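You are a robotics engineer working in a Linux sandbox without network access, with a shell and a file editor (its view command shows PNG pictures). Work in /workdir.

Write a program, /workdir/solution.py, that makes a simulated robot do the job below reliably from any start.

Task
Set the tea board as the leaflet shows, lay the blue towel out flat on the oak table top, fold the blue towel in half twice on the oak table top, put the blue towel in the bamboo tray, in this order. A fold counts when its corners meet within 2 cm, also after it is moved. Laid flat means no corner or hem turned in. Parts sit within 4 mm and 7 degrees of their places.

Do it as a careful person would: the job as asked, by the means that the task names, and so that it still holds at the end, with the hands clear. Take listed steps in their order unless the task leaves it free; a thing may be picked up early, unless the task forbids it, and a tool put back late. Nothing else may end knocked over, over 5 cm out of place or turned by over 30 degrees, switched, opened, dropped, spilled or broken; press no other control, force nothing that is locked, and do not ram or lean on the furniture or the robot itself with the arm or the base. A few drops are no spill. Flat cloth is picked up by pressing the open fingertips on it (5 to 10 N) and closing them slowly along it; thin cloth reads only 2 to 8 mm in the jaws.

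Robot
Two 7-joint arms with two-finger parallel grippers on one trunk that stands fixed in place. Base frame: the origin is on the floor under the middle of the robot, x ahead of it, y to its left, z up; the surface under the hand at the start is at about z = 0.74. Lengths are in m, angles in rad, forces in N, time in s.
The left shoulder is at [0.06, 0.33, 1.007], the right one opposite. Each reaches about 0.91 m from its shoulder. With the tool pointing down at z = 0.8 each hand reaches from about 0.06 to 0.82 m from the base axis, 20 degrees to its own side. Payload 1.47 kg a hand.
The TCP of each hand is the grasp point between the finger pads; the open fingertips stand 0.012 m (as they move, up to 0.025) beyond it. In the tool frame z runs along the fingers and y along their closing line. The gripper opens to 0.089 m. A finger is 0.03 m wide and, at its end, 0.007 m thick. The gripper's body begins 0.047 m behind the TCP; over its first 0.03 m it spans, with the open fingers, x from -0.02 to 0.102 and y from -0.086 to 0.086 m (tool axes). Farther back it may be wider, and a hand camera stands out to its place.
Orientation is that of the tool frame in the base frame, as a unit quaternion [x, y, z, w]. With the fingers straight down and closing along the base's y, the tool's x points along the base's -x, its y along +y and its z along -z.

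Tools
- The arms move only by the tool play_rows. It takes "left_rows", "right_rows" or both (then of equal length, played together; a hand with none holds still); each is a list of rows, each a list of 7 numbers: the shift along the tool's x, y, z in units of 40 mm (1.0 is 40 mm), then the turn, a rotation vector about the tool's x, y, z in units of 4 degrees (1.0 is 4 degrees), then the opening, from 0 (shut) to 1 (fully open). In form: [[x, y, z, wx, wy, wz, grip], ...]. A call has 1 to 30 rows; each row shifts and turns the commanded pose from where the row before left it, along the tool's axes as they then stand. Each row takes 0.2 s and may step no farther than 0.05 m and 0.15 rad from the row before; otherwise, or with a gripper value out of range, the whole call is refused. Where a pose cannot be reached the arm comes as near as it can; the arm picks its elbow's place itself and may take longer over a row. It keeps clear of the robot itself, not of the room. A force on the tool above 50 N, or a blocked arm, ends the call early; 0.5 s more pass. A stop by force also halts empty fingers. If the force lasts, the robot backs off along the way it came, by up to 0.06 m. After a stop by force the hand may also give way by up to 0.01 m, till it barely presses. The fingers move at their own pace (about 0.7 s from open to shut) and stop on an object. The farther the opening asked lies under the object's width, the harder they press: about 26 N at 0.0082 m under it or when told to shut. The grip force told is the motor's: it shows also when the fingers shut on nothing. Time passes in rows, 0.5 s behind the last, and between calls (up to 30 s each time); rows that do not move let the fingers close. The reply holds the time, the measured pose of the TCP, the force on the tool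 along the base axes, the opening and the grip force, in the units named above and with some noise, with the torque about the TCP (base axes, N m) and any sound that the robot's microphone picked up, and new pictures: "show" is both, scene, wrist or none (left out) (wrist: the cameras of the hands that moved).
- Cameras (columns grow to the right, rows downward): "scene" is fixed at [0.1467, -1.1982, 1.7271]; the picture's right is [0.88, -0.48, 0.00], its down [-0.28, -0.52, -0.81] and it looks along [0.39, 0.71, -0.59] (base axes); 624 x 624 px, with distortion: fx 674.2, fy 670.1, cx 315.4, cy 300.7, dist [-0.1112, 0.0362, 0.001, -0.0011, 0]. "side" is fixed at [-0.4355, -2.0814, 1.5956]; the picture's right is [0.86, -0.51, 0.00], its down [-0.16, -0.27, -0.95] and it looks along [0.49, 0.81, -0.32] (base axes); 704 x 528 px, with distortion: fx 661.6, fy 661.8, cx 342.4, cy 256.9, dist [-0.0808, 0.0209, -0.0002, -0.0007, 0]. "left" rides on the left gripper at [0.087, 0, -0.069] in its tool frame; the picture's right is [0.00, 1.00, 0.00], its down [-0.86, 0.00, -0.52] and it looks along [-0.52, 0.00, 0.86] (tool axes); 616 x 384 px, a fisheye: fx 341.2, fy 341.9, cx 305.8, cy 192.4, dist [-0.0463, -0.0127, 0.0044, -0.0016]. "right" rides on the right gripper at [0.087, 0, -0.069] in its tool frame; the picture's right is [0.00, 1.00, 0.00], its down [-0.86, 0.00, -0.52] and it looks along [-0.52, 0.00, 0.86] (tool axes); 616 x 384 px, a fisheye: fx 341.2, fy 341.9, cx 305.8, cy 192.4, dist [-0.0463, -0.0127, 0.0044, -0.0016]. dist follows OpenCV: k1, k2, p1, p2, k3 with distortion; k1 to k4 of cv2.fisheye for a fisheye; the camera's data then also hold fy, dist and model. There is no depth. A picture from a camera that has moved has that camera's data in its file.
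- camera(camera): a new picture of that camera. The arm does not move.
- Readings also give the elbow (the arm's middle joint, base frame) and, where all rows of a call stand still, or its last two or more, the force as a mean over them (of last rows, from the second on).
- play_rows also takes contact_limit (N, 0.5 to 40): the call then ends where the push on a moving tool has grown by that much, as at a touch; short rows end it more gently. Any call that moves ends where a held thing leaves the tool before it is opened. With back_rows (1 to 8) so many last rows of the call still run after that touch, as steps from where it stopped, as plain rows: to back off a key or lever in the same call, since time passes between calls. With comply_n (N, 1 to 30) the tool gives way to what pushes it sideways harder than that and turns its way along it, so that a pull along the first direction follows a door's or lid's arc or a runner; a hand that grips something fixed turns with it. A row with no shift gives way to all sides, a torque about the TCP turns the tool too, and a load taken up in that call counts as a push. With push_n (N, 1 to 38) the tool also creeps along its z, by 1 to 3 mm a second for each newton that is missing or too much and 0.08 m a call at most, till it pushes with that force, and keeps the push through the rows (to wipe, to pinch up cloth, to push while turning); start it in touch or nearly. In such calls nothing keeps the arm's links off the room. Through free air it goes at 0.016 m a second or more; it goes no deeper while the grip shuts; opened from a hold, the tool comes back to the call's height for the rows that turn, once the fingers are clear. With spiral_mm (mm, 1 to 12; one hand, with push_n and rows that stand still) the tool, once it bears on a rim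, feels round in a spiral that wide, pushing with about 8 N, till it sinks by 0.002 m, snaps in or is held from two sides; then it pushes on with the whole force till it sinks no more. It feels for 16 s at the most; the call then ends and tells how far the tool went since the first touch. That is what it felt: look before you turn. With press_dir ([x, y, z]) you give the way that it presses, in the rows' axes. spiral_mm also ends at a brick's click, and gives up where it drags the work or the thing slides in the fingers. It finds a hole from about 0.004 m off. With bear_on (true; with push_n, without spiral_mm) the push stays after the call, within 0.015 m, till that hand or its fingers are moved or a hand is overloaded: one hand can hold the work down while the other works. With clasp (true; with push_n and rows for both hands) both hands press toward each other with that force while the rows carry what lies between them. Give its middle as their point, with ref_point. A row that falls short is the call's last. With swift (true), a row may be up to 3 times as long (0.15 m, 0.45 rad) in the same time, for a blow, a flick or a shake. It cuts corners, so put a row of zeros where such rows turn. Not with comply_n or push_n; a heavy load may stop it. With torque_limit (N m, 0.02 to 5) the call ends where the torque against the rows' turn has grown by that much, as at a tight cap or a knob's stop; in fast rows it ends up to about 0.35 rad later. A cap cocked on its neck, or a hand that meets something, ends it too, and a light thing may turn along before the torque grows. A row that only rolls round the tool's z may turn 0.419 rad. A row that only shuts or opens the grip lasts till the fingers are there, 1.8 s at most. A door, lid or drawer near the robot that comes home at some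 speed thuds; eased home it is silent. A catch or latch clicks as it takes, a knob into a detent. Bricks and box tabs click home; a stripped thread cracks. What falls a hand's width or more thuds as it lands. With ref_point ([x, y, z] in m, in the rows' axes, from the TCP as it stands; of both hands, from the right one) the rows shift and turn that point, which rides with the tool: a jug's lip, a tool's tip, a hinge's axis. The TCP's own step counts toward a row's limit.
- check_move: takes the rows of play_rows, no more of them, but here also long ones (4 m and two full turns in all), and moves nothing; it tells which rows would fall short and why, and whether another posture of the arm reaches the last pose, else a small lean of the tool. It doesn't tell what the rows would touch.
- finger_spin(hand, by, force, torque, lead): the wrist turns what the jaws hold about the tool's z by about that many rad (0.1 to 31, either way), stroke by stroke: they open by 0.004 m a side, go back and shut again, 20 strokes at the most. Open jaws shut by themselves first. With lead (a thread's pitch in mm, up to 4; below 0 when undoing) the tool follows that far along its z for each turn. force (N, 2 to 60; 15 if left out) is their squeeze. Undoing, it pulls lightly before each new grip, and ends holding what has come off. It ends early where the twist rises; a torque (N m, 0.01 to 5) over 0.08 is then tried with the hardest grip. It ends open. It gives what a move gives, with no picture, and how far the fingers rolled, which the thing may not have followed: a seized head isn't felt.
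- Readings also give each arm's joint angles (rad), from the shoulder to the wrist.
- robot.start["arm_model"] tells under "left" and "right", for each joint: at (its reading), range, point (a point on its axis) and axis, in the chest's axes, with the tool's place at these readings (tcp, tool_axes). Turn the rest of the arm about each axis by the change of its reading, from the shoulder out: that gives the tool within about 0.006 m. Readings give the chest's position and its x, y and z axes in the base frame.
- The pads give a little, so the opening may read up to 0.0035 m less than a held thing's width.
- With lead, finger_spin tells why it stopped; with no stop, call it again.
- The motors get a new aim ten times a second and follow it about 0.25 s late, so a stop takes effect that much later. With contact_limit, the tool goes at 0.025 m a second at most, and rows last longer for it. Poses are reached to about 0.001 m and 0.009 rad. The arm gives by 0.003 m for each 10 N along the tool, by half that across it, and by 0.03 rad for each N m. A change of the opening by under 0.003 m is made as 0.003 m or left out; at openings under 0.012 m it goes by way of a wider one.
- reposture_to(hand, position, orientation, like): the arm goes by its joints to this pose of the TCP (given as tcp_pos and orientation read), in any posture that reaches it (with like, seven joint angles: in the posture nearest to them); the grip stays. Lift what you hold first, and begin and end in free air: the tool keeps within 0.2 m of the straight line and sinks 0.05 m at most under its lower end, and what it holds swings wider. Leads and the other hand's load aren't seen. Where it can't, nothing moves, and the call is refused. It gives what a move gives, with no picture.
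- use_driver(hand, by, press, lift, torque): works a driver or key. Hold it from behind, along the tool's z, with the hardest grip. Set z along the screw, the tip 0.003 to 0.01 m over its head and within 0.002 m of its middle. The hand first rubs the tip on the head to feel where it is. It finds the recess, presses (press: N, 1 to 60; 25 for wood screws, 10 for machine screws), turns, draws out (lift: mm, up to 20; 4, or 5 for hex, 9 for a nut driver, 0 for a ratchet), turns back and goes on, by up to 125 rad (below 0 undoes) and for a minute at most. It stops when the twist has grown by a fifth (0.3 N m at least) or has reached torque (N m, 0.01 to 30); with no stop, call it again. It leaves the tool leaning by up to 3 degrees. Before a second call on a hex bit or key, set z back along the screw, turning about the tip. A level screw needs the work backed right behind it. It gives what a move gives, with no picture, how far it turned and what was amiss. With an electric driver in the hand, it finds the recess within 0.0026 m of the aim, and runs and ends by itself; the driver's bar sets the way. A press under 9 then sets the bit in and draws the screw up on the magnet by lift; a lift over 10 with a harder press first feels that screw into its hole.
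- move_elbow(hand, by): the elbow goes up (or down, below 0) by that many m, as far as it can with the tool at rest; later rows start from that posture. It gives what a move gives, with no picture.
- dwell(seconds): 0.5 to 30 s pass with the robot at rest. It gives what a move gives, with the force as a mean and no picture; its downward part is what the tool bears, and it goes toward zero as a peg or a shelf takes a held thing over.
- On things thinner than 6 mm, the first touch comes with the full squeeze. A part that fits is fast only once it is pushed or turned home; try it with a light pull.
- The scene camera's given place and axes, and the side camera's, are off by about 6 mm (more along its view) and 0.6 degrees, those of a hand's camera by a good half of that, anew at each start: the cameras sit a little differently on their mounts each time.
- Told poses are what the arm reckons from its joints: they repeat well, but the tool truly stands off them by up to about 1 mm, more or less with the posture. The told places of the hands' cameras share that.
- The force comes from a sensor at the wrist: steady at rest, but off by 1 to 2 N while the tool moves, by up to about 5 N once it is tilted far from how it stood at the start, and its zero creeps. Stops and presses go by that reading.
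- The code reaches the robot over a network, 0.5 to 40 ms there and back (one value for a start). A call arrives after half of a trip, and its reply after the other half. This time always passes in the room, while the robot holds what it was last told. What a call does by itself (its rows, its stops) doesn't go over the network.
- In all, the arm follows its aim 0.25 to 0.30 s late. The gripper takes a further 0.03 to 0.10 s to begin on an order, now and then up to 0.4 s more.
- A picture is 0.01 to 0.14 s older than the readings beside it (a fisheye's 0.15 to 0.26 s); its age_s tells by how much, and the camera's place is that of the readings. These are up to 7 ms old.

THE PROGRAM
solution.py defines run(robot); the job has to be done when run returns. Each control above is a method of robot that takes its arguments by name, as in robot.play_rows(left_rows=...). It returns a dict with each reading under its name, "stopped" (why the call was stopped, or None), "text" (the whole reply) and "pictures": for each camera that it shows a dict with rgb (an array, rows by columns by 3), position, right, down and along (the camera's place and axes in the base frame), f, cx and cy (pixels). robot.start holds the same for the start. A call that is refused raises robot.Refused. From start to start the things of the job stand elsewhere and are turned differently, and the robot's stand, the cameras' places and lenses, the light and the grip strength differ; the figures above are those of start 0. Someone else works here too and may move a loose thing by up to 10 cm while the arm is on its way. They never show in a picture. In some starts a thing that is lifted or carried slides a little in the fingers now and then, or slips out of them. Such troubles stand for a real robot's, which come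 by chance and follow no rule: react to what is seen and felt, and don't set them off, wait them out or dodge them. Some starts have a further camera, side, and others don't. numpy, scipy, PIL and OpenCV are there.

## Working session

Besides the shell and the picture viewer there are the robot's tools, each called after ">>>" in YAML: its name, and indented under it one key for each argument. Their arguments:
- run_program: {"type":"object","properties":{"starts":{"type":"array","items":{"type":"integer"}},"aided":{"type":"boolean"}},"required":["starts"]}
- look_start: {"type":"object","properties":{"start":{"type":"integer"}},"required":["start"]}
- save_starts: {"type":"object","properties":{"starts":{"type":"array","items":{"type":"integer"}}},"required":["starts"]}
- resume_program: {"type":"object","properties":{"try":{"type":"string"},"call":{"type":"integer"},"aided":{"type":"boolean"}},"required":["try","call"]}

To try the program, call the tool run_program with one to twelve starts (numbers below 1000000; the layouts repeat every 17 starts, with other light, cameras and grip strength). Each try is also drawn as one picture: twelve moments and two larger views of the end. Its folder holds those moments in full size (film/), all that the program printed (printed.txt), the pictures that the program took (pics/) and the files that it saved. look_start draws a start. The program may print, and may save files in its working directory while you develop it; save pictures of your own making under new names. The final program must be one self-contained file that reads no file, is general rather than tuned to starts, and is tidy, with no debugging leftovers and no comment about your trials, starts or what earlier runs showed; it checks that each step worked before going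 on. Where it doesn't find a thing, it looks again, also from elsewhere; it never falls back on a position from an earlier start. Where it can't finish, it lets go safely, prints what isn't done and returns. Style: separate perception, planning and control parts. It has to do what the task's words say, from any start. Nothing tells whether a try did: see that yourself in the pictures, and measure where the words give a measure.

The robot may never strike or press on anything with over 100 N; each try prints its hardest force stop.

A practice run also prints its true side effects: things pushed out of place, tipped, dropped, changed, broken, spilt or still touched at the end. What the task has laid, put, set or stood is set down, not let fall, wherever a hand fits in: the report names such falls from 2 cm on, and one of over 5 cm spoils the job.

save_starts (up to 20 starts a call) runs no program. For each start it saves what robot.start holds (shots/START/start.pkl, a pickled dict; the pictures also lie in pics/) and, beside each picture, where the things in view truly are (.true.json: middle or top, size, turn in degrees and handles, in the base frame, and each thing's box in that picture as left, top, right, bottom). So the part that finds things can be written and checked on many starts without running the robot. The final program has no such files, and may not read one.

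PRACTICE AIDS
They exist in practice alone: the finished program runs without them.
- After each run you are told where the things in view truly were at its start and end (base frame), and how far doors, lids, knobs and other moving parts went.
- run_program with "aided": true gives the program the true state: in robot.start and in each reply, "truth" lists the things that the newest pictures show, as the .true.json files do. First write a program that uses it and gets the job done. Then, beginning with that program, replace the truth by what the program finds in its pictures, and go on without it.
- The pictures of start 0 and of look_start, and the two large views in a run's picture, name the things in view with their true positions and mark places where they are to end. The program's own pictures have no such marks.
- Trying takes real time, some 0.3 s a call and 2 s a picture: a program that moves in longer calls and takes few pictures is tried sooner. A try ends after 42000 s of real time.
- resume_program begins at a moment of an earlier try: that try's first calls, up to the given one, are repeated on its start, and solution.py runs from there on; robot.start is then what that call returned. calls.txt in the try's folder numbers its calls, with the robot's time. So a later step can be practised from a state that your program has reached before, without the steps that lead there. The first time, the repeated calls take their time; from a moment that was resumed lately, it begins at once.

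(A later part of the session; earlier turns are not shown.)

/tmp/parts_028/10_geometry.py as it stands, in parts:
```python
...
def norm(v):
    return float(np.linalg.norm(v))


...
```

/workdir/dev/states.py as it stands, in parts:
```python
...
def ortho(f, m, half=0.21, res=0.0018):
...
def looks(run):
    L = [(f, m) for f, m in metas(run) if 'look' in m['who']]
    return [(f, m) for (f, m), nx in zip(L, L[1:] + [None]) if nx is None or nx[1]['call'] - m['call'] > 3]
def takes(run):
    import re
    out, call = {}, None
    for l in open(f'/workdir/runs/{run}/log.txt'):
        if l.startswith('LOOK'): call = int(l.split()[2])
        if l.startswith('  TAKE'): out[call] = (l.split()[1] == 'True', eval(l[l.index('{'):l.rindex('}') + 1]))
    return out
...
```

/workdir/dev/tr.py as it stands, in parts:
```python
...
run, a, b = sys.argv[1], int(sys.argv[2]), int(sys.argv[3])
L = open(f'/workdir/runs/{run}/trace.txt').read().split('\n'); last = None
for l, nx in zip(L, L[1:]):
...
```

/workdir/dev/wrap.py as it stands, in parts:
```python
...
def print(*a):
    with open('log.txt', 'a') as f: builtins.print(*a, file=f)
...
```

```bash
cd /workdir; cat dev/states.py; grep -n "def shift_grip" -A22 old/parts_031/75_cloth_hands.py; grep -n "def fold_again" -A20 old/parts_031/80_towel.py; grep -n "def plan_second_fold" -A24 old/parts_031/44_cloth_plan.py
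```

```text
exec(open('/workdir/dev/lib.py').read())
def ortho(f, m, half=0.21, res=0.0018):
    v = load(f); t = [t for t in m['truth'] or [] if 'towel' in t['name']]
    n = int(2 * half / res); a = half - np.arange(n) * res
    if t: t = t[0]; C = np.array(t['own_corners']); c = np.array(t['centre'][:2])
    else:
        C = np.zeros((0, 3)); c = Cloth(v, .74, v.place[:2]).middle
    g = c + np.stack(np.meshgrid(a, a, indexing='ij'), -1)     # x up, y left
    im = v.sample(at(g, 0.742), v.rgb)[0][..., ::-1].astype(np.uint8).copy()
    px = lambda p: (int(round((half - (p[1] - c[1])) / res)), int(round((half - (p[0] - c[0])) / res)))
    for i, p in enumerate(v.slide_to(C, 0.742)):
        cv2.circle(im, px(p), 3, (0, 0, 255), 1); cv2.putText(im, str(i), (px(p)[0] + 4, px(p)[1]), 0, 0.4, (0, 255, 255), 1)
    cv2.putText(im, '%s %d %.2f' % (f.split('start')[1].split('/')[0], m['call'], t['lies_open'] if t else 0), (2, 12), 0, 0.4, (255, 255, 255), 1)
    return im, px, v
def looks(run):
    L = [(f, m) for f, m in metas(run) if 'look' in m['who']]
    return [(f, m) for (f, m), nx in zip(L, L[1:] + [None]) if nx is None or nx[1]['call'] - m['call'] > 3]
def takes(run):
    import re
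    out, call = {}, None
    for l in open(f'/workdir/runs/{run}/log.txt'):
        if l.startswith('LOOK'): call = int(l.split()[2])
        if l.startswith('  TAKE'): out[call] = (l.split()[1] == 'True', eval(l[l.index('{'):l.rindex('}') + 1]))
    return out
if __name__ == '__main__':
    ims = []
    for s in sys.argv[2:]:
        run = f'{sys.argv[1]}_start{s}'; T = takes(run)
        for f, m in looks(run):
            im, px, _ = ortho(f, m)
            if m['call'] in T:
                ok, holds = T[m['call']]
                for h, (p, d, *_) in holds.items():
                    p = np.array(p); w = heading(math.radians(d))
                    cv2.line(im, px(p - .012 * w), px(p + .036 * w), (0, 255, 0) if ok else (0, 0, 255), 1); cv2.putText(im, h[0], px(p - .022 * w), 0, .4, (0, 255, 0), 1)
            ims.append(im)
        ims += [ims[0] * 0] * (-len(ims) % 8)
    cv2.imwrite('/tmp/a.png', np.vstack([np.hstack(ims[i:i + 8]) for i in range(0, len(ims), 8)]))
58:    def shift_grip(self, grasp):
59-        """Lets go of a pinched ridge, which stays standing, and takes it at another place, just over the table."""
60-        (hand, hold), = grasp.holds.items()
61-        pose = hold.pose(grasp.yaws[hand], self.z)
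62-        self.arms.jaws({hand: 0.025}, rows=2, shifts={hand: 0.004 * UP})
63-        self.arms.go(hand, self.arms.pose(hand).shifted(0.04 * UP), speed=0.1)
64-        return (self.arms.go(hand, pose.shifted(0.045 * UP), opening=hold.opening, speed=0.1, rest=1)
65-                and self.arms.go(hand, pose.shifted(0.006 * UP), speed=0.05)
66-                and self.arms.jaws({hand: 0.0}, rows=6, after=2) and self.arms.opening(hand) > self.FIRM)
67-
68-    def scoop(self, hand, wall):
69-        """Slips the lower finger under the spine that rests on a wall, and shuts the upper one on it."""
70-        self.hands, yaw = [hand], self.arms.pose(hand).yaw
71-        way = wall.way_under() + self.z * UP
72-        poses = [wall.scoop_pose(tip, yaw, wall.SCOOP_OPENING) for tip in way]
73-        return (self.arms.go(hand, poses[1], speed=0.08) and self.arms.go(hand, *poses[2:], speed=0.025, contact_limit=6)
74-                and self.arms.jaws({hand: 0.0}, rows=7, after=2, shifts={hand: wall.scoop_pose(way[-1], yaw, 0.004).p - poses[-1].p})
75-                and self.arms.opening(hand) > self.FIRM)
76-
77-    def smooth(self, grasp):
78-        """Presses the shut fingertips on the cloth and opens them, which draws out a crease."""
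79-        (hand, hold), = grasp.holds.items()
80-        if self.touch_down({hand: replace(hold, opening=0.0).pose(grasp.yaws[hand], self.z)}):
197:    def fold_again(self):
198-        """Makes the second fold on the table, and leaves it leaning against a wall of the tray."""
199-        for _ in range(3):
200-            plan = self.is_folded(SIDE, SIDE / 2, 0.014) and plan_second_fold(self.cloth, self.spine, self.around, self.hands.yaws(), self.tray)
201-            if plan and self.take(plan[2]):
202-                grasp, lay, _, self.wall = plan
203-                self.stower, = grasp.holds
204-                done = (self.hands.shift_grip(grasp) and self.hang_and_lay(grasp, lay, speed=0.11)
205-                        and self.hands.draw(self.wall, self.wall.way_onto(), [FOLD_LEAN] * 3))
206-                yaw = self.arms.pose(self.stower).yaw
207-                self.put_down(lay)
208-                self.place, self.stow_yaw = self.wall.foot - SIDE / 4 * heading(self.wall.way), yaw
209-                self.open_side = angle_of(-heading(self.wall.way) - heading(self.spine + grasp.turn))
210-                self.look(0.004)
211-                return done and self.is_folded(SIDE / 2, SIDE / 2, 0.013)
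212-        return False
213-
214-    def stow(self):
215-        hands, wall, hand = self.hands, self.wall, self.stower
216-        over = wall.scoop_pose(wall.way_under()[0] + self.z * UP, self.stow_yaw, wall.SCOOP_OPENING)
217-        done = self.station.travel({hand: over, OTHER[hand]: self.station.home(OTHER[hand], hands.ASIDE)},
401:def plan_second_fold(cloth, spine, around, yaws_now, tray):
402-    """Two grasps for one hand across the middle of the once folded towel, a lay and the wall that
403-    it leads to; or None. The first fold is the edge that faces the way spine. There both layers
404-    must rise together, so the first grasp raises a ridge from there, and the second one takes it."""
405-    frame = cloth.frame
406-    edge = (frame.facing(spine) + 3) % 4
407-    lines = [frame.between(edge, 1 - inset / frame.sides[edge]) for inset in (0.018, SECOND[0])]
408-    ridge, hold = (Hold(cloth.halfway(a, b), angle_of(b - a), opening) for (a, b), opening in zip(lines, (0.072, 0.05)))
409-    plans = []
410-    for wall, hand, side in itertools.product(tray_walls(tray), SHOULDER, (0.0, math.pi)):
411-        merit = wall_merit(wall, hand, around)
412-        grasp = merit > -0.15 and plan_turn(hand, hold, hold.way + side, wall.lay(), around, yaws_now)
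413-        first = grasp and plan_grasp({hand: ridge}, around, grasp.yaws)
414-        if first:
415-            lay = wall.lay(0.2 * turned(unit(hold.point - ridge.point), grasp.turn))
416-            plans.append((grasp, replace(lay, merit=merit + first.merit), first, wall))
417-    return best_plan(plans)
```

```bash
cd /workdir; cat dev/folds.py; python3 - <<'E'
import glob,re
for run in ('028','029','030','032'):
  for r in sorted(glob.glob(f'runs/{run}_start*')):
    L=open(r+'/log.txt').read().split('\n'); seg=None
    for l in L:
        if l.startswith('FOLD1'): seg=[l.split()[2]]
        elif seg is not None:
            if l.startswith(('    pinch','    shift_grip')): seg.append(l.split()[0][:2]+re.search(r': ([\d.]+)',l).group(1))
            elif 'SNAP 2' in l and l.split()[1] in('2hung','2laid'): seg.append(l.split()[1][1:2]+l.split()[3]+' max%d'%max(map(int,re.findall(r'd\d\d (\d+)',l))))
            elif l.startswith('FOLD2'): print(run,r.split('start')[1],' '.join(seg),'=>',l.split()[2]); seg=None
            elif l.startswith('LAY'): seg=None
E
```

```text
"""numbers of the folds: folds.py RUN"""
import sys, glob, re, numpy as np
for r in sorted(glob.glob('/workdir/runs/%s_start*' % sys.argv[1]), key=lambda r: int(r.split('start')[1])):
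    on = False
    for l in open(r + '/log.txt'):
        C = np.array(eval(l[l.rindex('[['):])) * 1000 - [0, 0, 740] if ']]' in l and 'd01' in l else None
        c = lambda: ' '.join('(%d %d %d)' % tuple(np.round(p)) for p in C) + ' top%d' % round(float(l.split('top ')[1].split()[0]) * 1000 - 740) if C is not None else ''
        if l.startswith('VARIANT'): v = l.strip(); on = False
        if l.startswith('SPREAD'): on = True; print('==', r.split('start')[1], v, '\n   flat ', c())
        if not on: continue
        if l.startswith(('    pinch', '    shift', '    scoop')): print('  ', l.strip()[:70])
        if l.startswith('  TAKE'): print('  ', l.strip()[:150])
        if l.startswith(('    hang', '    lay_down', '    draw')): print('  ', l.split()[0], l.split()[1][0], c())
        if l.startswith('LOOK'): sides = re.search(r'sides.*rag \d+', l)
        if l.startswith(('FOLD', 'STOW')):
            print('  ', ' '.join(l.split()[:7]), sides and sides.group(0), c())
            if l.startswith('STOW') or 'False' in l: on = False
028 408 18.4 pi0.006 sh0.0036 h0.0036 max35 l0.0036 max21 => 18.7
028 426 9.7 pi0.0076 sh0.0097 h0.0097 max184 l0.0097 max142 => 143.5
028 444 5.1 pi0.005 sh0.0043 h0.0043 max33 l0.0043 max10 => 9.9
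028 444 17.5 pi0.004 sh0.0033 h0.0033 max30 l0.0033 max47 => 46.3
028 500 26.8 pi0.0048 sh0.0033 h0.0033 max41 l0.0033 max59 => 57.3
028 519 10.7 pi0.0036 sh0.0036 h0.0032 max35 l0.0032 max38 => 37.8
028 538 4.6 pi0.004 sh0.0032 h0.0032 max45 l0.0032 max34 => 33.3
028 556 4.6 pi0.0059 sh0.0045 h0.0045 max45 l0.0039 max44 => 16.7
028 574 8.6 pi0.0084 sh0.0107 h0.0105 max165 l0.0107 max163 => 168.2
028 593 25.3 pi0.0065 sh0.0041 h0.0041 max25 l0.0041 max27 => 27.0
029 646 6.4 pi0.0075 sh0.0065 l0.0044 max40 => 38.3
029 700 17.8 pi0.0081 sh0.0031 l0.0031 max47 => 42.4
030 833 8.1 pi0.0065 sh0.004 l0.0036 max37 => 19.3
030 848 5.1 pi0.004 sh0.0048 l0.0043 max17 => 13.2
030 851 15.3 pi0.0075 sh0.0044 l0.0041 max45 => 42.5
030 869 8.2 pi0.0073 sh0.0038 l0.0038 max43 => 15.3
030 887 6.4 pi0.0035 sh0.0035 l0.0035 max57 => 55.0
030 905 14.2 pi0.0064 sh0.004 l0.004 max33 => 29.0
030 923 7.7 pi0.0075 sh0.0044 l0.0039 max26 => 24.0
030 923 4.4 pi0.0075 sh0.0075 l0.0073 max33 => 32.0
030 961 9.5 pi0.0041 sh0.0032 l0.0032 max63 => 69.9
030 999 12.5 pi0.0057 sh0.0044 l0.004 max47 => 35.7
032 1309 11.7 pi0.0076 h0.0019 max161 l0.0019 max190 => 189.9
032 1327 5.4 pi0.0069 h0.0041 max39 l0.0041 max17 => 16.0
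032 1327 39.2 pi0.0028 h0.0028 max50 l0.0028 max60 => 57.9
032 1365 17.5 pi0.0074 h0.002 max213 l0.002 max206 => 208.4
032 1388 13.9 pi0.0065 h0.003 max36 l0.0027 max39 => 33.1
032 1404 12.6 pi0.0024 h0.0024 max66 l0.0024 max92 => 90.0
032 1422 18.1 pi0.0079 h0.0026 max68 l0.0026 max80 => 75.5
032 1442 5.7 pi0.0029 h0.0029 max46 l0.0029 max66 => 69.3
032 1475 5.1 pi0.0077 h0.0032 max39 l0.0027 max39 => 36.1
032 1481 11.2 pi0.004 h0.0027 max45 l0.0024 max43 => 41.3
032 1504 16.7 pi0.0021 h0.0021 max210 l0.0021 max219 => 220.5
```

```bash
cd /workdir; cat > dev/f2.py <<'E'
"""fold 2 in the hand's frame: f2.py RUN..; corners ordered OB IB IT OT (outer/inner, bottom/top); u behind the tips, v toward the open side"""
import glob,re,sys
import numpy as np
def C_of(l): return np.array(eval(l[l.rindex('[['):l.rindex(']]')+2]))*1000-[0,0,740]
for run in sys.argv[1:]:
  for r in sorted(glob.glob(f'/workdir/runs/{run}_start*'),key=lambda r:int(r.split('start')[1])):
    L=open(r+'/log.txt').read().split('\n'); S=None
    for l in L:
        if l.startswith('SPREAD'): S={'way1':None}
        if S is None: continue
        if l.startswith('FOLD1'): S['C1']=C_of(l); S['m1']=l.split()[2]; S['op']=[]
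        elif 'C1' not in S:
            if l.startswith('    hang'): S['H1']=C_of(l)
        elif l.startswith(('    pinch','    shift_grip')): S['op'].append('%.1f'%(1000*float(re.search(r': ([\d.]+)',l).group(1))))
        elif l.startswith('    hang'): S['H']=C_of(l)
        elif l.startswith('    lay_down'): S['L']=C_of(l)
        elif l.startswith('FOLD2') and 'L' in S:
            F=C_of(l); H=S['H']; C1=S['C1']
            # top layer of fold 1 is higher; bottom half of fold 2 hangs toward the wall (+y)
            pairs=[(0,1),(2,3)] if np.linalg.norm(C1[0]-C1[1])<100 else [(1,2),(3,0)]
            pairs=[sorted(p,key=lambda i:-S['H1'][i,0]) for p in pairs]   # lower layer first (hung toward +x)
            pairs.sort(key=lambda p:-H[p,1].mean())
            o=[pairs[0][1],pairs[0][0],pairs[1][0],pairs[1][1]]
            f=lambda C,ref:' '.join('(%3d %3d %2d)'%(round(C[i,0]-ref[0]),round(C[i,1]-ref[1]),round(C[i,2]-ref[2])) for i in o)
            d1=' '.join('(%3d %3d)'%tuple(np.round(C1[p[1],:2]-C1[p[0],:2])) for p in pairs)
            print(run,'%4s'%r.split('start')[1],'%-8s'%'/'.join(S['op']),d1,'hung',f(H,[*np.median(H,0)[:2],H[:,2].min()]),'end',f(F,[*np.median(F,0)[:2],0]),l.split()[2]); S=None
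        elif l.startswith('LAY'): S=None
E
python3 dev/f2.py 028 029 030 032
```

```text
028  408 6.0/3.6  ( -3  -3) ( -7  17) hung ( -4  16  5) (  0   8  1) (  0  -8  0) (  4 -16  5) end (-10  14  2) (  0   2  1) (  0  -2  2) (  2  -2  4) 18.7
028  426 7.6/9.7  ( -2   1) ( -3   9) hung (-38  14 22) ( 92 110  0) ( 38 -14  5) (-40 -14 38) end (-39 -10  1) ( 95  22  1) ( 39 -102  5) (-48  10  2) 143.5
028  444 5.0/4.3  ( -4  -2) ( -4  -3) hung ( -5  20  3) (  5  10  0) (  7 -10  4) ( -5 -14  6) end ( -2   7  5) (  4   0  8) (  2  -1 10) ( -2   0 11) 9.9
028  444 4.0/3.3  (  0  -7) ( -9   4) hung (  0  18 22) (  0   4  0) (  0  -4  3) (-14  -4 20) end ( 12  34  1) (  2  -8  3) ( -2 -10  4) (-16   8  1) 46.3
028  500 4.8/3.3  ( -1 -12) (-20  14) hung (  8  20 28) (  0  12  0) ( -2 -12 31) (  0 -12 34) end ( 24  24  1) (  0 -28  1) ( -1  -2 21) (  0   2 18) 57.3
028  519 3.6/3.6  ( -5   9) ( -5   9) hung (-12  12 15) ( 18   4  0) (  8  -4  1) ( -8 -14 18) end (-11  16  1) ( 19  -8  1) (  8  -8  2) ( -8   8  6) 37.8
028  538 4.0/3.2  ( -4  -2) ( -1  -3) hung (  2  12 27) (  8  10  0) ( -2 -10 30) (-12 -12 34) end (  2   6  1) (  8 -26  1) ( -2  -2  4) (-10   2  3) 33.3
028  556 5.9/4.5  ( -1   4) ( -2   3) hung (  0  13  4) (  0   5  4) (  8  -5  0) ( -2 -32  3) end ( -8  10  1) ( -2   1  1) (  2  -1  1) (  2  -1  7) 16.7
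028  574 8.4/10.7 ( -3  -4) ( -5  -7) hung (-52  14 35) ( 52  88  0) ( 68 -14  0) (-64 -18 50) end (-51   2  3) ( 51  -2  1) ( 78 -70  6) (-67  16  1) 168.2
028  593 6.5/4.1  (-21  14) ( -6   2) hung (-10  12  3) ( 14   8 10) (  1 -10  0) ( -1  -8  3) end (-11   7  2) ( 16   6  1) (  1  -8  5) ( -1  -6  6) 27.0
029  646 7.5/6.5  ( -2   6) ( -3   2) hung (-10   8 15) ( -8  13  8) ( 14  -8  0) (  8 -15 12) end (-24  22  4) ( -2   2  1) (  4  -4  2) (  2  -2  2) 38.3
029  700 8.1/3.1  (-13  -2) ( -3   1) hung ( -4  34 15) (  3  10  0) ( -3 -10  5) (  3 -20 15) end (-28  20  1) (  8  -4  1) (  0  -4  2) (  0   4  4) 42.4
030  833 6.5/4.0  ( -3   1) ( -7   4) hung (  0  18  6) (  3   8  4) (  0  -8  0) ( -6 -26  8) end (-10  10  1) (  0   0  1) (  2  -4  3) (  0   0  6) 19.3
030  848 4.0/4.8  (  3   4) ( -4  -2) hung (  6  10  0) (  0  14  7) (  0 -16  3) (-10 -10  6) end (  1   0  3) ( -3   9  3) (  2  -1 10) ( -1   0 11) 13.2
030  851 7.5/4.4  (-15   2) ( -4   7) hung (-10  20 14) ( 11  10  9) (  6 -10  0) ( -6 -20 13) end (-25  11  2) ( -1  10  1) (  6 -18  4) (  1 -10  7) 42.5
030  869 7.3/3.8  ( -8  -2) ( -2   4) hung ( -2  22 14) (  7  12  5) (  2 -12  0) ( -2 -13  7) end ( -7  10  1) (  0   2  1) (  0  -2  2) (  2  -2  4) 15.3
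030  887 3.5/3.5  ( -5  -1) ( -4  -5) hung ( -4  16 24) ( -2   0 24) ( 26   0  0) (  2 -18 22) end (-14  18  4) ( -8   6  5) ( 30 -15  3) (  8  -6  3) 55.0
030  905 6.4/4.0  ( -4  -2) (  1   9) hung ( -2  23 10) (  0   9  2) (  0  -9  0) (  6 -32  6) end (-12   8  1) (  6   8  1) ( -2 -13  7) (  2  -8 20) 29.0
030  923 7.5/4.4  ( -4  -1) ( -7  -3) hung (  5  23  9) (  4   4  0) ( -4 -11 16) (-11  -4  6) end ( -3  18  1) (  6  -3  1) (  3   3  6) ( -6  -5  7) 24.0
030  923 7.5/7.5  ( -2  -1) (  3   1) hung (-11  18 14) ( -1  13  3) (  1 -13  0) (  6 -21  5) end (-12  20  4) ( -2   3  1) (  2  -4  5) ( 10  -3  7) 32.0
030  961 4.1/3.2  (  3  -1) ( -9  -3) hung ( 24  18  0) (  0  24  3) (  0 -18  5) ( -2 -18  5) end ( 53  20  1) (-15   4  1) (  1  -4  4) ( -1  -9  4) 69.9
030  999 5.7/4.4  (  0  -6) ( -3  -2) hung (  0  16 10) (  0   6  0) (  0 -14  0) (-12  -6 11) end (  0  28  2) (  0   2  1) ( 11  -6 10) ( -7  -2  5) 35.7
032 1309 7.6      (  7   8) ( -3  11) hung (-46   0 12) ( 46 100  0) ( 74   0  5) (-47 -30 13) end (-50   0  1) ( 50   0  1) (100 -102 11) (-58   3  3) 189.9
032 1327 6.9      ( -4  -1) ( -5  -2) hung (  1  21  3) (  1   8  0) ( -1  -8  1) ( -9 -18  7) end ( -4  10  1) (  4   0  7) (  4  -2  9) ( -4   0  8) 16.0
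032 1327 2.8      (-39   3) ( -9  -2) hung (-19   2 15) ( 19  18  0) (  9  -2  3) ( -9 -18 18) end (-31  16  1) ( 23  -5  1) (  6  -4  4) ( -6   4  4) 57.9
032 1365 7.4      ( -3 -10) (-12  10) hung (-60  -7 30) ( 60 134  0) (-86 -17 38) ( 78   7 12) end (-93  38 12) ( 86 -24  1) (-86  24  3) ( 87 -68 14) 208.4
032 1388 6.5      (  3  -8) ( -3   0) hung (  2  14 14) ( -2   0  1) ( 26 -10  0) ( -4   0 19) end (  2  22 10) ( -2  -2  1) ( 18  -6 10) ( -6   2  7) 33.1
032 1404 2.4      ( -3 -10) ( -1  -4) hung ( -9  14 33) (  9  22  0) ( 39 -22  4) (-12 -14 32) end (-32  42 20) ( 12 -20  1) ( 42  -8  9) (-12   8 15) 90.0
032 1422 7.9      ( 18   2) ( -4  -7) hung ( 24  17  0) (-24 -14 27) ( 16  14  0) (-16 -30 24) end ( 24  -6  1) (-44  27 12) ( 12  -6  1) (-12   6  4) 75.5
032 1442 2.9      ( -5  -2) ( -5  -2) hung ( 14  24  0) ( 14   5  1) (-14  -5  7) (-16  -8 13) end (  8  46  8) ( 36 -17  1) ( -8   4  1) (-30  -4  1) 69.3
032 1475 7.7      ( -4   2) ( -5  -1) hung (  7  10  0) ( -7   6 15) ( 11  -6  0) (-14 -18 17) end (  4  -4  3) ( -4  24 13) (  8 -10 12) (-13   4 10) 36.1
032 1481 4.0      ( -2   0) ( 10   5) hung (-15  11  7) ( -2  12  9) (  2 -31  4) ( 10 -11  0) end ( -6   2  1) (-12  22  2) (  6  -6 13) ( 18  -2 19) 41.3
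032 1504 2.1      ( -1  -3) (  6  10) hung ( 74 107 11) (-54  12 34) ( 54 -12  0) (-70 -44 41) end ( 52  12  1) (-52  -6  1) ( 88 -102  3) (-104   6 13) 220.5
```

```bash
cd /workdir; sed -i "s/'\/'.join(S\['op'\]),d1,/'\/'.join(S['op']),''.join(map(str,o)),d1,/" dev/f2.py; python3 dev/f2.py 028 029 030 032 | awk '{print $1,$2,$3,$4,$NF, substr($0,index($0,"end"),30)}'
```

```text
028 408 6.0/3.6 2301 18.7 end (-10  14  2) (  0   2  1) 
028 426 7.6/9.7 2301 143.5 end (-39 -10  1) ( 95  22  1) 
028 444 5.0/4.3 3012 9.9 end ( -2   7  5) (  4   0  8) 
028 444 4.0/3.3 3210 46.3 end ( 12  34  1) (  2  -8  3) 
028 500 4.8/3.3 3021 57.3 end ( 24  24  1) (  0 -28  1) 
028 519 3.6/3.6 0123 37.8 end (-11  16  1) ( 19  -8  1) 
028 538 4.0/3.2 3012 33.3 end (  2   6  1) (  8 -26  1) 
028 556 5.9/4.5 2301 16.7 end ( -8  10  1) ( -2   1  1) 
028 574 8.4/10.7 3012 168.2 end (-51   2  3) ( 51  -2  1) 
028 593 6.5/4.1 2301 27.0 end (-11   7  2) ( 16   6  1) 
029 646 7.5/6.5 2301 38.3 end (-24  22  4) ( -2   2  1) 
029 700 8.1/3.1 0123 42.4 end (-28  20  1) (  8  -4  1) 
030 833 6.5/4.0 2301 19.3 end (-10  10  1) (  0   0  1) 
030 848 4.0/4.8 0312 13.2 end (  1   0  3) ( -3   9  3) 
030 851 7.5/4.4 2301 42.5 end (-25  11  2) ( -1  10  1) 
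030 869 7.3/3.8 2301 15.3 end ( -7  10  1) (  0   2  1) 
030 887 3.5/3.5 3012 55.0 end (-14  18  4) ( -8   6  5) 
030 905 6.4/4.0 2301 29.0 end (-12   8  1) (  6   8  1) 
030 923 7.5/4.4 2310 24.0 end ( -3  18  1) (  6  -3  1) 
030 923 7.5/7.5 2301 32.0 end (-12  20  4) ( -2   3  1) 
030 961 4.1/3.2 3012 69.9 end ( 53  20  1) (-15   4  1) 
030 999 5.7/4.4 3012 35.7 end (  0  28  2) (  0   2  1) 
032 1309 7.6 2301 189.9 end (-50   0  1) ( 50   0  1) 
032 1327 6.9 3012 16.0 end ( -4  10  1) (  4   0  7) 
032 1327 2.8 0123 57.9 end (-31  16  1) ( 23  -5  1) 
032 1365 7.4 3021 208.4 end (-93  38 12) ( 86 -24  1) 
032 1388 6.5 3012 33.1 end (  2  22 10) ( -2  -2  1) 
032 1404 2.4 3012 90.0 end (-32  42 20) ( 12 -20  1) 
032 1422 7.9 1023 75.5 end ( 24  -6  1) (-44  27 12) 
032 1442 2.9 3012 69.3 end (  8  46  8) ( 36 -17  1) 
032 1475 7.7 0312 36.1 end (  4  -4  3) ( -4  24 13) 
032 1481 4.0 0321 41.3 end ( -6   2  1) (-12  22  2) 
032 1504 2.1 3201 220.5 end ( 52  12  1) (-52  -6  1) 
```

```bash
cd /workdir; cat > dev/gather.py <<'E'
"""gather of each layer at the open edge during fold 2: gather.py RUN.."""
import glob,re,sys
import numpy as np
def C_of(l): return np.array(eval(l[l.rindex('[['):l.rindex(']]')+2]))*1000-[0,0,740]
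for run in sys.argv[1:]:
  for r in sorted(glob.glob(f'/workdir/runs/{run}_start*'),key=lambda r:int(r.split('start')[1])):
    T=open(r+'/trace.txt').read().split('\n'); tr={}
    for l,nx in zip(T,T[1:]):
        if l[:1].isdigit() and nx.startswith('        towel'): tr[int(l.split()[0])]=(l,C_of(nx),float(nx.split()[-1])*1000-740)
    S=None
    for l in open(r+'/log.txt'):
        if l.startswith('SPREAD'): S={}
        if S is None: continue
        if l.startswith('FOLD1'): S['C1']=C_of(l); S['calls']=[]
        elif 'C1' not in S:
            if l.startswith('    hang'): S['H1']=C_of(l)
        elif l.startswith(('    pinch','    shift_grip')): S['calls'].append((int(l.split()[-1]),1000*float(re.search(r': ([\d.]+)',l).group(1))))
        elif l.startswith('FOLD2') and S['calls']:
            C1=S['C1']
            pairs=[(0,1),(2,3)] if np.linalg.norm(C1[0]-C1[1])<100 else [(1,2),(3,0)]
            pairs=[sorted(p,key=lambda i:-S['H1'][i,0]) for p in pairs]; pairs.sort(key=lambda p:C1[p[0],1])
            u=C1[pairs[1]].mean(0)-C1[pairs[0]].mean(0); u/=np.linalg.norm(u); v=np.array([u[1],-u[0],0])
            out=''
            for c,op in S['calls']:
                D=tr[c][1]-C1
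                out+=' | op%.1f top%2d low %3d+%3d up %3d+%3d rot %3d %3d'%(op,tr[c][2],D[pairs[0][0]]@u,-D[pairs[1][0]]@u,D[pairs[0][1]]@u,-D[pairs[1][1]]@u,D[pairs[0][0]]@v,D[pairs[1][0]]@v)
            print(run,'%4s'%r.split('start')[1],pairs[1][1],out,'=>',l.split()[2]); S=None
        elif l.startswith('LAY'): S=None
E
python3 dev/gather.py 028 029 030 032
```

```text
028  408 2  | op6.0 top32 low   8+ 16 up   7+ 16 rot  21  21 | op3.6 top35 low  22+ 27 up  21+ 26 rot  10   6 => 18.7
028  426 2  | op7.6 top31 low   4+ 11 up   3+ 12 rot  30  18 | op9.7 top37 low  22+  1 up  22+  6 rot  14  16 => 143.5
028  444 3  | op5.0 top30 low   7+ 10 up   6+ 10 rot  26  27 | op4.3 top34 low  23+ 21 up  25+ 22 rot   7  17 => 9.9
028  444 3  | op4.0 top30 low   7+ 11 up   6+ 12 rot  19  22 | op3.3 top32 low  10+  8 up  20+ 26 rot  14  14 => 46.3
028  500 3  | op4.8 top31 low  11+  9 up   8+  8 rot  27  29 | op3.3 top32 low  28+  1 up  23+ 18 rot   4  24 => 57.3
028  519 0  | op3.6 top30 low   8+  8 up   7+  9 rot  27  22 | op3.6 top43 low  22+ 11 up  21+ 25 rot  21  14 => 37.8
028  538 3  | op4.0 top32 low   3+ 10 up   4+  9 rot  28  27 | op3.2 top34 low  23+  2 up  24+ 23 rot   5  21 => 33.3
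028  556 2  | op5.9 top30 low   8+  7 up   7+  8 rot  27  26 | op4.5 top42 low  21+ 19 up  21+ 22 rot  18  16 => 16.7
028  574 3  | op8.4 top33 low  13+  8 up  14+  8 rot  21  22 | op10.7 top36 low  27+ 20 up  29+ 20 rot  13   7 => 168.2
028  593 2  | op6.5 top30 low   9+ 12 up   9+  9 rot  23  22 | op4.1 top40 low  26+ 20 up  26+ 20 rot  13  11 => 27.0
029  646 2  | op7.5 top22 low   7+ 11 up   6+ 12 rot  29  17 | op6.5 top41 low  28+ 23 up  27+ 27 rot   4   0 => 38.3
029  700 0  | op8.1 top30 low   4+ 13 up   4+ 10 rot  26  23 | op3.1 top33 low  15+ 11 up  21+ 26 rot  15  15 => 42.4
030  833 2  | op6.5 top30 low   5+  8 up   5+  8 rot  31  27 | op4.0 top46 low  20+ 22 up  22+ 24 rot  21  18 => 19.3
030  848 0  | op4.0 top30 low   8+  6 up   8+  7 rot  26  30 | op4.8 top42 low  21+ 22 up  23+ 22 rot  14  21 => 13.2
030  851 2  | op7.5 top30 low   8+ 10 up   8+  7 rot  26  26 | op4.4 top39 low  13+ 22 up  14+ 20 rot  31   9 => 42.5
030  869 2  | op7.3 top30 low   8+ 10 up   8+  9 rot  27  25 | op3.8 top36 low  22+ 21 up  23+ 20 rot  17  12 => 15.3
030  887 3  | op3.5 top31 low   7+  5 up   7+  4 rot  27  35 | op3.5 top42 low  16+ 25 up  24+ 25 rot  25  16 => 55.0
030  905 2  | op6.4 top31 low   8+  7 up   8+  6 rot  23  31 | op4.0 top43 low  26+ 23 up  25+ 23 rot  13  15 => 29.0
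030  923 2  | op7.5 top27 low   9+  9 up   7+  9 rot  29  28 | op4.4 top38 low  25+ 21 up  24+ 21 rot  16  18 => 24.0
030  923 2  | op7.5 top25 low   4+  8 up   5+  8 rot  29  27 | op7.5 top21 low  18+ 19 up  19+ 19 rot  17  15 => 32.0
030  961 3  | op4.1 top31 low   8+  9 up   6+ 12 rot  30  26 | op3.2 top45 low  26+ 16 up  26+ 25 rot   8  10 => 69.9
030  999 3  | op5.7 top31 low   9+  8 up   8+  8 rot  25  32 | op4.4 top35 low  21+ 17 up  21+ 17 rot  14  26 => 35.7
032 1309 2  | op7.6 top32 low   7+ 23 up  11+ 22 rot   3   0 => 189.9
032 1327 3  | op6.9 top24 low  12+ 17 up  12+ 17 rot   4   8 => 16.0
032 1327 0  | op2.8 top41 low   8+ 13 up   8+ 20 rot   7   3 => 57.9
032 1365 3  | op7.4 top29 low  12+ 11 up   3+ 19 rot   5   5 => 208.4
032 1388 3  | op6.5 top40 low  11+ 14 up  11+ 14 rot   4  12 => 33.1
032 1404 3  | op2.4 top31 low   8+ 16 up  11+ 17 rot   7   5 => 90.0
032 1422 1  | op7.9 top41 low   9+ 18 up  11+ 17 rot   6   9 => 75.5
032 1442 3  | op2.9 top45 low  16+ 24 up  17+ 24 rot  -4  -1 => 69.3
032 1475 0  | op7.7 top36 low  11+ 16 up  12+ 14 rot   6  18 => 36.1
032 1481 0  | op4.0 top30 low  11+ 18 up  12+ 18 rot   5  10 => 41.3
032 1504 3  | op2.1 top27 low   2+ 18 up   5+ 17 rot   1   5 => 220.5
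```

```bash
cd /workdir; python3 - <<'E'
import glob,re
import numpy as np
for run in ('030','032'):
  for r in sorted(glob.glob(f'runs/{run}_start*'),key=lambda r:int(r.split('start')[1])):
    prev=''
    for l in open(r+'/log.txt'):
        if l.startswith('    smooth'): prev='s'
        if l.startswith('    hang'): prev='L'
        if l.startswith('LOOK') and ' open 1 flat' in l and run=='032':
            C=np.array(eval(l[l.rindex('[['):]))*1000-[0,0,740]
            m=re.search(r'area ([\d.]+).*flat (\d) sides (\[.*?\]) gaps (\[.*?\]) rag (\d+) \| open ([\d.]+) top ([\d.]+)  d01 (\d+) d12 (\d+) d23 (\d+) d30 (\d+) d02 (\d+) d13 (\d+)',l).groups()
            print(r.split('start')[1],l.split()[2],prev,'F' if m[1]=='1' else ' ','a'+m[0],'min',min(map(int,m[2][1:-1].split())),'g',max(map(int,m[3][1:-1].split())),'r',m[4],'| open',m[5],'top',round(float(m[6])*1000-740),'sides',[295-int(x) for x in m[7:11]],'diag',[417-int(x) for x in m[11:]],'z',C[:,2].round().astype(int).tolist())
E
```

```text
1309 164 L F a0.99 min 287 g 5 r 3 | open 0.97 top 11 sides [8, 7, 1, 3] diag [8, 5] z [1, 1, 1, 1]
1327 154 L   a0.97 min 281 g 4 r 7 | open 0.96 top 15 sides [5, 8, 3, 6] diag [8, 7] z [10, 1, 1, 2]
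1327 172 L F a1.00 min 284 g 4 r 4 | open 0.99 top 11 sides [2, 9, 0, 5] diag [6, 5] z [9, 2, 1, 1]
1327 317 L   a0.99 min 285 g 11 r 8 | open 0.97 top 14 sides [3, 10, 17, 10] diag [6, 21] z [6, 6, 7, 2]
1327 324 s F a1.00 min 288 g 5 r 6 | open 0.99 top 13 sides [4, 5, 11, 4] diag [5, 12] z [6, 6, 5, 1]
1346 168 L   a0.96 min 286 g 8 r 9 | open 0.96 top 15 sides [2, 12, 0, 27] diag [12, 16] z [1, 2, 1, 1]
1346 193 L   a0.97 min 282 g 3 r 7 | open 0.95 top 15 sides [11, 11, 6, 6] diag [6, 17] z [1, 2, 1, 5]
1346 211 L   a0.98 min 278 g 10 r 9 | open 0.97 top 15 sides [13, 7, 4, 14] diag [8, 18] z [1, 2, 1, 12]
1346 218 s   a0.99 min 289 g 3 r 8 | open 0.97 top 14 sides [3, 1, 4, 16] diag [11, 6] z [10, 1, 1, 9]
1346 236 L   a0.96 min 278 g 3 r 6 | open 0.96 top 16 sides [16, 6, 5, 3] diag [5, 15] z [1, 1, 1, 8]
1346 254 L   a0.97 min 280 g 6 r 8 | open 0.96 top 14 sides [18, 0, 4, 13] diag [10, 14] z [2, 1, 1, 13]
1346 272 L   a0.97 min 281 g 8 r 6 | open 0.97 top 15 sides [22, 8, 2, 3] diag [8, 17] z [1, 4, 1, 7]
1346 279 s   a0.98 min 282 g 10 r 9 | open 0.96 top 18 sides [15, 3, 2, 7] diag [9, 11] z [16, 1, 1, 7]
1346 286 s   a0.99 min 287 g 6 r 9 | open 0.98 top 25 sides [8, 1, 4, 4] diag [9, 2] z [17, 1, -2, 7]
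1365 156 L   a0.99 min 280 g 8 r 6 | open 0.98 top 13 sides [1, 7, 32, 7] diag [22, 12] z [10, 2, 1, 1]
1365 163 s   a1.00 min 290 g 7 r 9 | open 0.97 top 14 sides [0, 4, 26, 1] diag [19, 3] z [8, 2, 1, 1]
1365 181 L   a0.97 min 281 g 8 r 13 | open 0.97 top 13 sides [14, 8, 4, 4] diag [11, 10] z [9, 2, 6, 1]
1365 188 s F a0.99 min 286 g 4 r 5 | open 0.99 top 10 sides [7, 5, 2, 8] diag [5, 10] z [10, 2, 2, 1]
1365 305 L   a0.98 min 289 g 17 r 12 | open 0.95 top 25 sides [35, 11, 9, 13] diag [1, 50] z [1, 1, 11, 23]
1365 312 s   a0.99 min 292 g 17 r 13 | open 0.97 top 24 sides [22, 5, 8, 15] diag [1, 36] z [1, 1, 10, 24]
1388 178 L F a0.99 min 291 g 6 r 7 | open 0.99 top 15 sides [3, 6, 7, 9] diag [4, 13] z [10, 3, 1, 9]
1404 156 L F a0.99 min 288 g 4 r 5 | open 0.97 top 12 sides [3, 10, 4, 3] diag [0, 14] z [1, 2, 2, 8]
1404 266 L   a0.94 min 278 g 8 r 16 | open 0.93 top 16 sides [12, 11, 11, 12] diag [3, 29] z [1, 1, 3, 11]
1404 273 s   a0.97 min 279 g 4 r 12 | open 0.95 top 16 sides [6, 9, 0, 5] diag [3, 10] z [1, 1, 4, 9]
1422 185 L   a0.99 min 287 g 7 r 9 | open 0.97 top 10 sides [2, 11, 3, 2] diag [8, 5] z [1, 6, 8, 1]
1422 203 L F a0.99 min 288 g 6 r 5 | open 0.99 top 12 sides [11, 2, 4, 5] diag [10, 5] z [1, 5, 8, 1]
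1442 137 L   a0.95 min 274 g 8 r 8 | open 0.94 top 14 sides [2, 6, 29, 5] diag [10, 19] z [6, 2, 1, 1]
1442 144 s   a0.98 min 283 g 4 r 6 | open 0.96 top 13 sides [-1, 1, 22, 1] diag [5, 11] z [5, 1, 1, 1]
1442 163 L   a0.98 min 278 g 6 r 13 | open 0.97 top 13 sides [-2, 4, 15, 4] diag [7, 8] z [2, 2, 1, 1]
1442 183 L   a0.98 min 287 g 4 r 9 | open 0.97 top 15 sides [10, 7, 1, 13] diag [12, 9] z [1, 3, 1, 1]
1442 201 L   a0.98 min 274 g 7 r 9 | open 0.98 top 15 sides [-1, 10, 4, 3] diag [5, 5] z [1, 2, 2, 1]
1442 233 L F a1.00 min 291 g 6 r 5 | open 0.99 top 11 sides [2, 5, -1, 9] diag [0, 9] z [1, 2, 1, 1]
1460 156 L   a0.97 min 286 g 22 r 16 | open 0.96 top 23 sides [5, 8, 39, 15] diag [4, 44] z [1, 2, 1, 3]
1460 165 s   a0.99 min 287 g 14 r 10 | open 0.98 top 11 sides [7, 6, 19, 15] diag [5, 28] z [1, 2, 1, 1]
1460 172 s   a0.99 min 285 g 11 r 7 | open 0.97 top 15 sides [23, 6, 15, 12] diag [17, 23] z [1, 2, 1, 1]
1460 190 L   a1.00 min 287 g 9 r 6 | open 0.99 top 13 sides [5, 12, 17, 9] diag [5, 25] z [1, 5, 2, 1]
1460 198 s   a1.00 min 291 g 9 r 6 | open 1.00 top 12 sides [6, 9, 17, 11] diag [5, 25] z [1, 5, 1, 1]
1460 207 s   a1.00 min 290 g 9 r 6 | open 1.00 top 12 sides [7, 10, 18, 10] diag [5, 26] z [1, 5, 1, 1]
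1460 225 L   a1.00 min 288 g 9 r 6 | open 0.99 top 9 sides [2, 10, 15, 9] diag [3, 22] z [1, 1, 1, 1]
1460 232 s   a1.01 min 294 g 9 r 6 | open 1.00 top 9 sides [3, 4, 15, 10] diag [1, 21] z [1, 1, 1, 1]
1460 257 L   a0.98 min 282 g 9 r 6 | open 0.99 top 12 sides [12, 4, 16, 9] diag [3, 25] z [1, 1, 1, 1]
1460 264 s   a1.00 min 288 g 8 r 5 | open 0.99 top 10 sides [10, 0, 15, 10] diag [3, 22] z [1, 1, 1, 1]
1460 273 s   a0.99 min 285 g 8 r 5 | open 0.98 top 11 sides [10, 1, 17, 11] diag [4, 23] z [1, 1, 1, 1]
1460 291 L   a0.97 min 284 g 11 r 7 | open 0.97 top 14 sides [10, 10, 20, 10] diag [5, 30] z [1, 1, 1, 1]
1460 298 s   a0.99 min 287 g 9 r 6 | open 0.97 top 13 sides [10, 7, 17, 10] diag [3, 27] z [1, 1, 1, 1]
1460 305 s   a0.99 min 286 g 9 r 6 | open 0.98 top 13 sides [10, 6, 17, 10] diag [4, 26] z [1, 1, 1, 1]
1460 323 L   a0.98 min 283 g 7 r 5 | open 0.96 top 14 sides [17, 3, 20, 8] diag [9, 24] z [2, 1, 1, 1]
1475 154 L   a0.97 min 276 g 4 r 3 | open 0.95 top 15 sides [-1, 12, 6, 29] diag [22, 9] z [1, 2, 5, 4]
1475 172 L F a1.00 min 288 g 7 r 7 | open 0.99 top 13 sides [-1, 12, 1, 8] diag [4, 9] z [1, 3, 2, 1]
1481 186 L   a0.97 min 285 g 6 r 11 | open 0.96 top 15 sides [18, 30, 4, 7] diag [14, 27] z [1, 1, 1, 1]
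1481 204 L F a0.98 min 288 g 6 r 6 | open 0.97 top 13 sides [5, 7, 3, 15] diag [7, 14] z [1, 1, 1, 1]
1504 177 L F a0.99 min 288 g 7 r 6 | open 0.98 top 14 sides [15, 2, 4, 6] diag [3, 15] z [8, 14, 1, 1]
1504 306 L   a0.96 min 284 g 16 r 12 | open 0.93 top 21 sides [13, 8, 23, 21] diag [19, 28] z [8, 9, 1, 16]
```

```bash
cd /workdir; cat > /tmp/s.py <<'E'
import sys
sys.argv=['x']
src=open('/workdir/dev/states.py').read().split("if __name__")[0]; exec(src)
ims=[]
for s,calls in ((1346,(168,193,211,236,254,272)),(1442,(137,163,183,201)),(1475,(154,)),(1481,(186,))):
    run=f'032_start{s}'; T=takes(run); L=looks(run)
    for f,m in L:
        if m['call'] in calls:
            im,px,_=ortho(f,m,half=0.18,res=0.001); ims.append(im)
cv2.imwrite('/tmp/a.png',np.vstack([np.hstack(ims[i:i+4]) for i in range(0,12,4)]))
E
python3 /tmp/s.py; grep -h "hang True" runs/032_start1346/log.txt | cut -c1-60;  grep -h "hang True" runs/032_start1442/log.txt | cut -c1-60
```

```text
    hang True lay [0.4   0.195] way 185 merit -0.210 slide 0
    hang True lay [0.43 0.2 ] way 0 merit -0.182 slide 0.075
    hang True lay [0.41 0.2 ] way 180 merit -0.135 slide 0.0
    hang True lay [0.44  0.205] way 5 merit -0.189 slide 0.0
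    hang True lay [0.41 0.2 ] way 180 merit -0.132 slide 0.0
    hang True lay [0.42 0.2 ] way 0 merit -0.186 slide 0.075
    hang True lay [0.41 0.2 ] way 180 merit -0.132 slide 0.0
    hang True lay [0.43 0.2 ] way 0 merit -0.245 slide 0.075
    hang True lay [0.43 0.05] way 175 merit -0.080 slide 0.0
    hang True lay [0.43  0.065] way 180 merit -0.024 slide 0
    hang True lay [0.48  0.065] way 0 merit -0.048 slide 0.0
    hang True lay [0.43  0.065] way 180 merit -0.021 slide 0
    hang True lay [0.43  0.065] way 180 merit -0.024 slide 0
    hang True lay [0.44  0.045] way 0 merit -0.018 slide 0.0
    hang True lay [0.38  0.127] way 90 merit 0.000 slide 0.1
    hang True lay [ 0.38 -0.02] way 255 merit -0.020 slide 0
    hang True lay [0.43 0.05] way 175 merit -0.079 slide 0.0
    hang True lay [0.48 0.01] way -5 merit -0.151 slide 0.07
```

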